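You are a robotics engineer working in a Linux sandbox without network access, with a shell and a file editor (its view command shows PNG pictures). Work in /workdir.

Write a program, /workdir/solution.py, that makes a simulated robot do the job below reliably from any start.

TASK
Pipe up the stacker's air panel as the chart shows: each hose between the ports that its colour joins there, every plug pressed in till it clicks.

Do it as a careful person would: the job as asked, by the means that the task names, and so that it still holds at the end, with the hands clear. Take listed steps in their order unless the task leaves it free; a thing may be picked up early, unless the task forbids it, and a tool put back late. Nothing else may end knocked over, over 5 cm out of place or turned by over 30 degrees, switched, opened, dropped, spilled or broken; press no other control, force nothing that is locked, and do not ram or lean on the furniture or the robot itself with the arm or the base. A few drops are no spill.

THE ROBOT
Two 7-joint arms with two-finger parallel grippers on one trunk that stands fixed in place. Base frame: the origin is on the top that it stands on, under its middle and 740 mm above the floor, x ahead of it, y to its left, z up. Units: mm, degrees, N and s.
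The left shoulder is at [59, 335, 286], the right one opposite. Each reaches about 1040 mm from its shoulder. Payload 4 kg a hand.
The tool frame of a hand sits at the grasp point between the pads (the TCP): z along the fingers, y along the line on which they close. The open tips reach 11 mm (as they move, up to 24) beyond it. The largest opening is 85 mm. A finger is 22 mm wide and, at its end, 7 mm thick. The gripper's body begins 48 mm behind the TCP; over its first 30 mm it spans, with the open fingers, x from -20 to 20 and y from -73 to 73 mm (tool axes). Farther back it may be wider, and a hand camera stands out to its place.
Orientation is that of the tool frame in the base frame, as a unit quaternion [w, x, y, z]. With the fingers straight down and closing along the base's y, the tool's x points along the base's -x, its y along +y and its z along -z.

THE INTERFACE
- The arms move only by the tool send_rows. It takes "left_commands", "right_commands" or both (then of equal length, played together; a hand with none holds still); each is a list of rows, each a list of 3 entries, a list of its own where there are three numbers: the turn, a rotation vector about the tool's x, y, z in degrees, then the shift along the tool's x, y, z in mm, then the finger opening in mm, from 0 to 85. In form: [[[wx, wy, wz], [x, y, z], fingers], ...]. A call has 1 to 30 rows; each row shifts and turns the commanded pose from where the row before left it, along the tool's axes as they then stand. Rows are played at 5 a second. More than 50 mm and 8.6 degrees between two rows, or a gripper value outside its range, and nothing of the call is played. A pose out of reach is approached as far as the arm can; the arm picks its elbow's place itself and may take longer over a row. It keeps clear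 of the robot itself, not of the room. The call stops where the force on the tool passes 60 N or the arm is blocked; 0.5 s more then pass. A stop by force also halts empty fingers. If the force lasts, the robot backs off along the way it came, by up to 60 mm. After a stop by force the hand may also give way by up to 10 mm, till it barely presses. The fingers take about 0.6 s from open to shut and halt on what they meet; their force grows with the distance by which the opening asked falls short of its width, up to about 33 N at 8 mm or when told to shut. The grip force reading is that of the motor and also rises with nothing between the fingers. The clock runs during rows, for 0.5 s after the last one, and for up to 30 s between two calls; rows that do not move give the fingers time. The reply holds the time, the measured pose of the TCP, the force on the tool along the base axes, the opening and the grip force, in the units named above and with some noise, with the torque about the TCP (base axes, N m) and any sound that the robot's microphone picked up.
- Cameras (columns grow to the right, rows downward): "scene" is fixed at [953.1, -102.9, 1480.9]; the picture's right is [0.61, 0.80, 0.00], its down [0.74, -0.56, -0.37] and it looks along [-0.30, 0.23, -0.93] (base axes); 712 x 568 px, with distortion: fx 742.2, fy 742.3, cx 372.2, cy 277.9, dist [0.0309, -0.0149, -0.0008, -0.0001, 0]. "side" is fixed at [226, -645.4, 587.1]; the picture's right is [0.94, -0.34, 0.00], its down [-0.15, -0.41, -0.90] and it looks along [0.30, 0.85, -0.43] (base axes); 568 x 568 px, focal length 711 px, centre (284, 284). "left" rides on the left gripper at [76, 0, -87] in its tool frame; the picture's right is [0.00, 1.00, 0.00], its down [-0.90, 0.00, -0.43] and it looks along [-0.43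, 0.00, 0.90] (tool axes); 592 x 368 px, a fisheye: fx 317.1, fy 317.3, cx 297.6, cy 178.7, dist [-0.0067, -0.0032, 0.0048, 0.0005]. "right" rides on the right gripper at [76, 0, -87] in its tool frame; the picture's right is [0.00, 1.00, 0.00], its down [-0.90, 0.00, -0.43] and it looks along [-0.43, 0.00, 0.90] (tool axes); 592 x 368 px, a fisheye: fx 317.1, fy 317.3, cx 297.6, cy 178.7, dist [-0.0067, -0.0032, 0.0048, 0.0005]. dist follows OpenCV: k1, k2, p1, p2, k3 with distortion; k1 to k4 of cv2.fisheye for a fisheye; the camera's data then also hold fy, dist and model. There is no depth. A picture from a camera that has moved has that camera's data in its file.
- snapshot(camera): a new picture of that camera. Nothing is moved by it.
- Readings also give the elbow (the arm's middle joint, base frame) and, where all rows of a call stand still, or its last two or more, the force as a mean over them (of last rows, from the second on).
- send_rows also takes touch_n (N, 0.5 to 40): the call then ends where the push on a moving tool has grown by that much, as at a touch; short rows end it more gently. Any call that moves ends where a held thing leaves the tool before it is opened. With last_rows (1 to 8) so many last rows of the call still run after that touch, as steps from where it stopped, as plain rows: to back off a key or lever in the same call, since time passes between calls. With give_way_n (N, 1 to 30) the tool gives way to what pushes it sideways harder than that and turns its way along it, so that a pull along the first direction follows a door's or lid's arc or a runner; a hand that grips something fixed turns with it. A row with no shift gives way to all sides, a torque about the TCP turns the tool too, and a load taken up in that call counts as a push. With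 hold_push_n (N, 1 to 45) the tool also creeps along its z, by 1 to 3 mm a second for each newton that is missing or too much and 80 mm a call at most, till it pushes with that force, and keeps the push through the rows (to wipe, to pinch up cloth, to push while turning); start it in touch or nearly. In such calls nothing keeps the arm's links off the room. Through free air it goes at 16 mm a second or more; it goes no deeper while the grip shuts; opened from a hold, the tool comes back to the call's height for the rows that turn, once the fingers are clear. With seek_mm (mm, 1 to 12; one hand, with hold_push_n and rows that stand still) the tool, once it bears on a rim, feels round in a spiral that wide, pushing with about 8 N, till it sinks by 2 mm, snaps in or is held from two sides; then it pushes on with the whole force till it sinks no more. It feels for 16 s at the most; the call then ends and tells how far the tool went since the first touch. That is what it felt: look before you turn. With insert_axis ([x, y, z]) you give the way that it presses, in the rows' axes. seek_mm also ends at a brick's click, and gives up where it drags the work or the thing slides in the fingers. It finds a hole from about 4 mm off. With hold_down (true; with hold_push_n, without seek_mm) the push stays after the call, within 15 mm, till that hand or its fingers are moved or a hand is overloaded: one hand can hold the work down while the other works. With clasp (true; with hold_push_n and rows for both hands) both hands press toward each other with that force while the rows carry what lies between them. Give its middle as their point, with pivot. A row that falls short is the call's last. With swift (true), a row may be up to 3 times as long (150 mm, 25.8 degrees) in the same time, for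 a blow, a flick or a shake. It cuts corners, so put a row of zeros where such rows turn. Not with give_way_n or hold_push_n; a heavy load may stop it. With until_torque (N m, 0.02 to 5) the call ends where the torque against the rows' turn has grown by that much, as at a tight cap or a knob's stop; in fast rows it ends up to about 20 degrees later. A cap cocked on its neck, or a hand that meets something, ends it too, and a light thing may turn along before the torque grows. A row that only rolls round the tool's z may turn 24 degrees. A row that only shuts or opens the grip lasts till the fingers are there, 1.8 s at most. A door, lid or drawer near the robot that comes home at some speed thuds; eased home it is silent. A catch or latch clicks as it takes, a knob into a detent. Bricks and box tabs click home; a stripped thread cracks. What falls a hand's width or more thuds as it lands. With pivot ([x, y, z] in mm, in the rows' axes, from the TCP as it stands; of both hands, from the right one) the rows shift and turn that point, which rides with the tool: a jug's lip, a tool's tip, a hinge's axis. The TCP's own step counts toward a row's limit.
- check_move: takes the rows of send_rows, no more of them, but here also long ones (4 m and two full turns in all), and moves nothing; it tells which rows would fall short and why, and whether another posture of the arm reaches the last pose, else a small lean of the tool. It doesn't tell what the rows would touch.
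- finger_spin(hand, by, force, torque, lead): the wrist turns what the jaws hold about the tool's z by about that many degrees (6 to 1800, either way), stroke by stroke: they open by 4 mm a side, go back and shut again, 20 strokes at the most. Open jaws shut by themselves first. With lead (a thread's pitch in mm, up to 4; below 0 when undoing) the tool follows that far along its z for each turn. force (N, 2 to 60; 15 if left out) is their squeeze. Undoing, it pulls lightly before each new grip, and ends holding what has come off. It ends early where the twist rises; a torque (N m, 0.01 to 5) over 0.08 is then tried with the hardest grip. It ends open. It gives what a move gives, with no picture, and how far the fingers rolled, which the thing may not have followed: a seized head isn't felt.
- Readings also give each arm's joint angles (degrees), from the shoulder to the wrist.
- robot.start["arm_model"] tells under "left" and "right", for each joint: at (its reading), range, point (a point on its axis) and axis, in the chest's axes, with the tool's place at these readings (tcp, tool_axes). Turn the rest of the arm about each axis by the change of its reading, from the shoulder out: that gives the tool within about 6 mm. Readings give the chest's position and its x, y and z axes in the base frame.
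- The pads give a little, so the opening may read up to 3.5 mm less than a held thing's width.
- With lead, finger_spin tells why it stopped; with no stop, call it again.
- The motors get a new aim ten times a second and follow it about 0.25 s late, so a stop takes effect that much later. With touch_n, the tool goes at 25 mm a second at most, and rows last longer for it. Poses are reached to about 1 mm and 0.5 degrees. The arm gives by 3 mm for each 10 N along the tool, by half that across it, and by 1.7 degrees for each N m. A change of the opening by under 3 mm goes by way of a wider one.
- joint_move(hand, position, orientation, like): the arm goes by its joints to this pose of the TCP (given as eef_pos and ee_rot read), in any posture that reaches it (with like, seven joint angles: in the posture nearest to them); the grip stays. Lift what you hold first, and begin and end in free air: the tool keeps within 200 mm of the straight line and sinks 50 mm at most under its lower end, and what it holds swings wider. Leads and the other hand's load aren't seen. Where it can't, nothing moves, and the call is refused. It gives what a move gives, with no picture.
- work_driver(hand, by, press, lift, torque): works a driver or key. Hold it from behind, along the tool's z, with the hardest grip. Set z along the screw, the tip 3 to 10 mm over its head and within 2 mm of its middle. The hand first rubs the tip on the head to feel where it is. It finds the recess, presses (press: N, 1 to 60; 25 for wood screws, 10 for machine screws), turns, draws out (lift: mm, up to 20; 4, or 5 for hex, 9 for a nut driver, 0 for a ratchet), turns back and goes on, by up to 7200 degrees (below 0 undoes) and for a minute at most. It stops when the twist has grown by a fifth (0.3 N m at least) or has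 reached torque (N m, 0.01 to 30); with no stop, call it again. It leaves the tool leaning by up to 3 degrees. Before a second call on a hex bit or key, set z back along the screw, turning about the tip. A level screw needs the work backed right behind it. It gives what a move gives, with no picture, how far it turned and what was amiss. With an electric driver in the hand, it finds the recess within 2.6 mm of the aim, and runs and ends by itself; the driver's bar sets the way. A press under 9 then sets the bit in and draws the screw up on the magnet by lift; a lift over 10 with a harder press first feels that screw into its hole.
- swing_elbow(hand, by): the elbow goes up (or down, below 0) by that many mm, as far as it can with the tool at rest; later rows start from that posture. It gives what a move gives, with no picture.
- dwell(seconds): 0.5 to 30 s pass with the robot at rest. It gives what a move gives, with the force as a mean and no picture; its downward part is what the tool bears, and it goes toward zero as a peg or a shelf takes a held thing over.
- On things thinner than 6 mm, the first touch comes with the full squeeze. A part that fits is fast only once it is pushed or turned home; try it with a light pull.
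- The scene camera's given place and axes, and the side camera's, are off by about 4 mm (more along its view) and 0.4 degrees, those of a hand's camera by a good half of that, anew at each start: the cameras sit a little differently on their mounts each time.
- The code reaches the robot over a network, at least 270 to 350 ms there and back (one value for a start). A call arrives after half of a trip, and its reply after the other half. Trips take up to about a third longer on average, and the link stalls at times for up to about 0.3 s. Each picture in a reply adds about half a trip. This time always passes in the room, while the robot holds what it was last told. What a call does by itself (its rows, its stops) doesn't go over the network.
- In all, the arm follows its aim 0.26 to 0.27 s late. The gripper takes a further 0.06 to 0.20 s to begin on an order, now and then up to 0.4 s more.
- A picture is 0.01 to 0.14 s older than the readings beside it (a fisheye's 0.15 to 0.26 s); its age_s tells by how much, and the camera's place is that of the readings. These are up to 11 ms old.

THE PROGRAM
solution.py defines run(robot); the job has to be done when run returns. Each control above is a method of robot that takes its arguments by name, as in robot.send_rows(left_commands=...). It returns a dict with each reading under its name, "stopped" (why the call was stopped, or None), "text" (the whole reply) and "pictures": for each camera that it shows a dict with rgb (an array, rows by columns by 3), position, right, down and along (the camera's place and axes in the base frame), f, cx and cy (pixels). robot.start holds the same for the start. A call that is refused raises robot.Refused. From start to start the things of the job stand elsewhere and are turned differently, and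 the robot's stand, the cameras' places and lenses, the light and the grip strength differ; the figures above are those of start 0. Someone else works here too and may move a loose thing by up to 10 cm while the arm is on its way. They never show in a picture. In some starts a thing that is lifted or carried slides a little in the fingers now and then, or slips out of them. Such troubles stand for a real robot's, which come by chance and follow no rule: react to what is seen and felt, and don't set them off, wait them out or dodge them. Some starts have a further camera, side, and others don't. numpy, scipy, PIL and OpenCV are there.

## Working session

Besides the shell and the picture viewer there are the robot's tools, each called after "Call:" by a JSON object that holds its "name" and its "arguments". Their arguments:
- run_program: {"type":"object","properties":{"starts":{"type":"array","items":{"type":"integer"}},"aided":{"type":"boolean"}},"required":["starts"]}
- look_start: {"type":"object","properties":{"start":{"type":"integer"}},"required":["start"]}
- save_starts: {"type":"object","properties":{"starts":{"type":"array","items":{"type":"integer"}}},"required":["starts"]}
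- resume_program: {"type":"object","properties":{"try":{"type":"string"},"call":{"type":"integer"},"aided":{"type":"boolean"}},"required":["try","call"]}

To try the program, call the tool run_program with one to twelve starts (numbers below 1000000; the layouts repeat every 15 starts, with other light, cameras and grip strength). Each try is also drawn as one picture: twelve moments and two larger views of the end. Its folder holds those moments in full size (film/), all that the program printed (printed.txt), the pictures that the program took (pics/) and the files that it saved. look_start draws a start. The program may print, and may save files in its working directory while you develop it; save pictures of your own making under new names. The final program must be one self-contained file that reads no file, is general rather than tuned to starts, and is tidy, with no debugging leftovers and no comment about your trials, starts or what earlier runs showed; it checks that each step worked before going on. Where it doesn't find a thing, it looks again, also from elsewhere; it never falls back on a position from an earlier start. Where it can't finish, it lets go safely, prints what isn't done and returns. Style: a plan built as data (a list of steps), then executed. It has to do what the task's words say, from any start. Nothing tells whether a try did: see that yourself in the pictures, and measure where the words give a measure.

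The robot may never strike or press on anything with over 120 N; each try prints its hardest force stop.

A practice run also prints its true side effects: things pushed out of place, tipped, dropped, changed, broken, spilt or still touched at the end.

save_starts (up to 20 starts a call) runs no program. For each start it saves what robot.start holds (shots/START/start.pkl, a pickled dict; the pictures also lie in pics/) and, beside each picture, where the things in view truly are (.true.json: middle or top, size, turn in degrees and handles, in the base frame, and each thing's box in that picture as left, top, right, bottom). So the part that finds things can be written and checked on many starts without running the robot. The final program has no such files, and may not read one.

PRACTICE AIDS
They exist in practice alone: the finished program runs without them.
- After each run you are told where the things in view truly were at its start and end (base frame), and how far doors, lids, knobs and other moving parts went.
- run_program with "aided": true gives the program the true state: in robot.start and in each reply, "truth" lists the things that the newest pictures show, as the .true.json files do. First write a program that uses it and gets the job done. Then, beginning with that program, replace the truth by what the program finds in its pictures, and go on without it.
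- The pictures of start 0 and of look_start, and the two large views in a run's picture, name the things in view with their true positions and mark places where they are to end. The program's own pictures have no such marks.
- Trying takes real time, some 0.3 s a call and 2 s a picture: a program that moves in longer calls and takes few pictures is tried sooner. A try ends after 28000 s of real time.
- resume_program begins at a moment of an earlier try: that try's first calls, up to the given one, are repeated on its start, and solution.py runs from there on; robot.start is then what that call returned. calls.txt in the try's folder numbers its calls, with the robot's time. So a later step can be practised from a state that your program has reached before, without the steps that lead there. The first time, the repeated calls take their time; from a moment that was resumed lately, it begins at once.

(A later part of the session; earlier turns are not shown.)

Call:
{"name": "run_program", "arguments": {"starts": [0,9,6], "aided": true}}

```text
start 0: the program ran to its end; ended at 666 s after 229 calls; force stops 0; side effects: none; picture: runs/007_start0/film.png
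truly, at the start (base frame, mm): blue air hose middle [358.0, 30.0, 4.0]; blue hose plug middle [466.0, 79.0, 8.0], turned 126.0 degrees; blue hose plug middle [438.0, 117.0, 8.0], turned 126.0 degrees; green air hose middle [306.0, 76.0, 9.0]; green hose plug middle [396.0, 157.0, 8.0], turned 145.0 degrees; green hose plug middle [335.0, 192.0, 9.0], turned 152.0 degrees; yellow air hose middle [275.0, 169.0, 4.0]; yellow hose plug middle [329.0, 275.0, 8.0], turned 166.0 degrees; yellow hose plug middle [278.0, 288.0, 8.0], turned 164.0 degrees; red air hose middle [853.0, 561.0, 4.0]; red hose plug middle [798.0, 456.0, 8.0], turned 141.0 degrees; red hose plug middle [761.0, 486.0, 8.0], turned 141.0 degrees; black air hose middle [778.0, 703.0, 4.0]; black hose plug middle [762.0, 585.0, 8.0], turned 161.0 degrees; black hose plug middle [717.0, 601.0, 8.0], turned 161.0 degrees; hose chart middle [289.0, 521.0, 133.0], turned 47.0 degrees
truly, at the end (base frame, mm): blue air hose middle [536.0, 269.0, 180.0]; blue hose plug middle [502.0, 234.0, 73.0], turned -10.0 degrees; blue hose plug middle [559.0, 290.0, 59.0], turned 20.0 degrees; green air hose middle [533.0, 366.0, 175.0]; green hose plug middle [470.0, 413.0, 69.0], turned 15.0 degrees; green hose plug middle [590.0, 323.0, 59.0], turned -17.0 degrees; yellow air hose middle [288.0, 164.0, 4.0]; yellow hose plug middle [326.0, 274.0, 8.0], turned 175.0 degrees; yellow hose plug middle [276.0, 284.0, 8.0], turned 175.0 degrees; red air hose middle [625.0, 460.0, 174.0]; red hose plug middle [653.0, 387.0, 59.0], turned 144.0 degrees; red hose plug middle [583.0, 527.0, 69.0], turned 157.0 degrees; black air hose middle [788.0, 620.0, 4.0]; black hose plug middle [701.0, 526.0, 8.0], turned 126.0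 degrees; black hose plug middle [661.0, 635.0, 8.0], turned 92.0 degrees; hose chart middle [290.0, 525.0, 133.0], turned 46.0 degrees
#17 fit the black hose: the black plug isn't where it was
#39 fit the black hose: the black plug isn't where it was
#47 fit the black hose: the black plug isn't where it was
#52 fit the red hose: the red hose is out of reach
#117 fit the green hose: the green plug isn't where it was
#162 fit the yellow hose: the yellow plug isn't where it was
#175 fit the yellow hose: joint_move was refused: it found no way there; nothing moved
#188 fit the yellow hose: joint_move was refused: it found no way there; nothing moved
#229 Not done: fit the black hose; fit the yellow hose
real 1033 s, cpu 139 s

start 9: the program ran to its end; ended at 650 s after 215 calls; force stops 0; side effects: none; picture: runs/007_start9/film.png
truly, at the start (base frame, mm): blue air hose middle [371.0, 131.0, 4.0]; blue hose plug middle [372.0, 250.0, 8.0], turned -169.0 degrees; blue hose plug middle [325.0, 240.0, 8.0], turned -169.0 degrees; green air hose middle [227.0, 134.0, 4.0]; green hose plug middle [256.0, 248.0, 8.0], turned 178.0 degrees; green hose plug middle [208.0, 250.0, 8.0], turned 178.0 degrees; yellow air hose middle [99.0, 125.0, 4.0]; yellow hose plug middle [102.0, 243.0, 8.0], turned -170.0 degrees; yellow hose plug middle [55.0, 235.0, 8.0], turned -170.0 degrees; red air hose middle [361.0, 865.0, 4.0]; red hose plug middle [308.0, 759.0, 8.0], turned 142.0 degrees; red hose plug middle [270.0, 789.0, 8.0], turned 142.0 degrees; black air hose middle [63.0, 865.0, 4.0]; black hose plug middle [126.0, 765.0, 8.0], turned -159.0 degrees; black hose plug middle [82.0, 748.0, 8.0], turned -159.0 degrees; decaf pod middle [260.0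, -200.0, 22.0], turned 103.0 degrees
truly, at the end (base frame, mm): blue air hose middle [371.0, 131.0, 4.0]; blue hose plug middle [372.0, 250.0, 8.0], turned -169.0 degrees; blue hose plug middle [325.0, 240.0, 8.0], turned -169.0 degrees; green air hose middle [85.0, 500.0, 156.0]; green hose plug middle [140.0, 475.0, 69.0], turned 125.0 degrees; green hose plug middle [76.0, 508.0, 24.0], turned 135.0 degrees; yellow air hose middle [99.0, 125.0, 4.0]; yellow hose plug middle [102.0, 243.0, 8.0], turned -169.0 degrees; yellow hose plug middle [55.0, 235.0, 8.0], turned -170.0 degrees; red air hose middle [218.0, 700.0, 71.0]; red hose plug middle [116.0, 653.0, 26.0], turned -45.0 degrees; red hose plug middle [172.0, 599.0, 20.0], turned -33.0 degrees; black air hose middle [138.0, 641.0, 45.0]; black hose plug middle [253.0, 611.0, 40.0], turned -117.0 degrees; black hose plug middle [222.0, 564.0, 20.0], turned -107.0 degrees; hose chart middle [-75.0, 601.0, 133.0], turned 88.0 degrees
#22 fit the green hose: joint_move was refused: it found no way there; nothing moved
#38 fit the green hose: joint_move was refused: it found no way there; nothing moved
#70 fit the green hose: the green plug isn't where it was
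#78 fit the black hose: the black plug isn't where it was
#98 fit the black hose: the black plug didn't click into D
#103 fit the black hose: no loose black plug is in view
#122 fit the yellow hose: joint_move was refused: it found no way there; nothing moved
#131 fit the yellow hose: joint_move was refused: it found no way there; nothing moved
#138 fit the yellow hose: joint_move was refused: it found no way there; nothing moved
#146 fit the blue hose: joint_move was refused: it found no way there; nothing moved
#158 fit the blue hose: joint_move was refused: it found no way there; nothing moved
#166 fit the blue hose: joint_move was refused: it found no way there; nothing moved
#180 fit the red hose: joint_move was refused: it found no way there; nothing moved
#191 fit the red hose: the red plug isn't where it was
#212 fit the red hose: the red plug didn't click into DOWN
#215 Not done: fit the green hose; fit the black hose; fit the yellow hose; fit the blue hose; fit the red hose
real 949 s, cpu 171 s

start 6: the program ran to its end; ended at 472 s after 183 calls; force stops 0; side effects: none; picture: runs/007_start6/film.png
truly, at the start (base frame, mm): blue air hose middle [418.0, 4.0, 4.0]; blue hose plug middle [526.0, 51.0, 8.0], turned 125.0 degrees; blue hose plug middle [499.0, 90.0, 8.0], turned 125.0 degrees; green air hose middle [328.0, 28.0, 4.0]; green hose plug middle [421.0, 100.0, 8.0], turned 139.0 degrees; green hose plug middle [385.0, 131.0, 8.0], turned 139.0 degrees; yellow air hose middle [306.0, 148.0, 4.0]; yellow hose plug middle [397.0, 224.0, 8.0], turned 142.0 degrees; yellow hose plug middle [359.0, 254.0, 8.0], turned 142.0 degrees; red air hose middle [887.0, 544.0, 4.0]; red hose plug middle [806.0, 457.0, 8.0],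 turned 125.0 degrees; red hose plug middle [778.0, 496.0, 8.0], turned 125.0 degrees; black air hose middle [810.0, 649.0, 4.0]; black hose plug middle [750.0, 548.0, 8.0], turned 138.0 degrees; black hose plug middle [714.0, 580.0, 8.0], turned 138.0 degrees; hose chart middle [464.0, 619.0, 133.0], turned 42.0 degrees
truly, at the end (base frame, mm): blue air hose middle [568.0, 238.0, 180.0]; blue hose plug middle [537.0, 199.0, 73.0], turned -18.0 degrees; blue hose plug middle [594.0, 255.0, 59.0], turned 33.0 degrees; green air hose middle [388.0, 92.0, 7.0]; green hose plug middle [501.0, 124.0, 8.0], turned 117.0 degrees; green hose plug middle [486.0, 152.0, 8.0], turned 109.0 degrees; yellow air hose middle [332.0, 130.0, 4.0]; yellow hose plug middle [413.0, 219.0, 8.0], turned 149.0 degrees; yellow hose plug middle [360.0, 246.0, 8.0], turned 154.0 degrees; red air hose middle [887.0, 544.0, 4.0]; red hose plug middle [806.0, 457.0, 8.0], turned 125.0 degrees; red hose plug middle [778.0, 496.0, 8.0], turned 125.0 degrees; black air hose middle [810.0, 649.0, 4.0]; black hose plug middle [750.0, 548.0, 8.0], turned 138.0 degrees; black hose plug middle [714.0, 580.0, 8.0], turned 138.0 degrees; hose chart middle [464.0, 619.0, 133.0], turned 42.0 degrees
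#16 fit the black hose: the black plug isn't where it was
#22 fit the black hose: the black hose is out of reach
#30 fit the black hose: the black plug isn't where it was
#35 fit the red hose: the red hose is out of reach
#40 fit the red hose: the red hose is out of reach
#45 fit the red hose: the red hose is out of reach
#59 fit the yellow hose: joint_move was refused: it found no way there; nothing moved
#72 fit the yellow hose: joint_move was refused: it found no way there; nothing moved
#86 fit the yellow hose: joint_move was refused: it found no way there; nothing moved
#95 fit the green hose: the fingers met something on their way to the green plug
#109 fit the green hose: joint_move was refused: it found no way there; nothing moved
#120 fit the green hose: the fingers met something on their way to the green plug
#153 fit the blue hose: the blue plug isn't where it was
#163 fit the blue hose: the blue plug isn't where it was
#183 Not done: fit the black hose; fit the red hose; fit the yellow hose; fit the green hose
real 728 s, cpu 136 s
```

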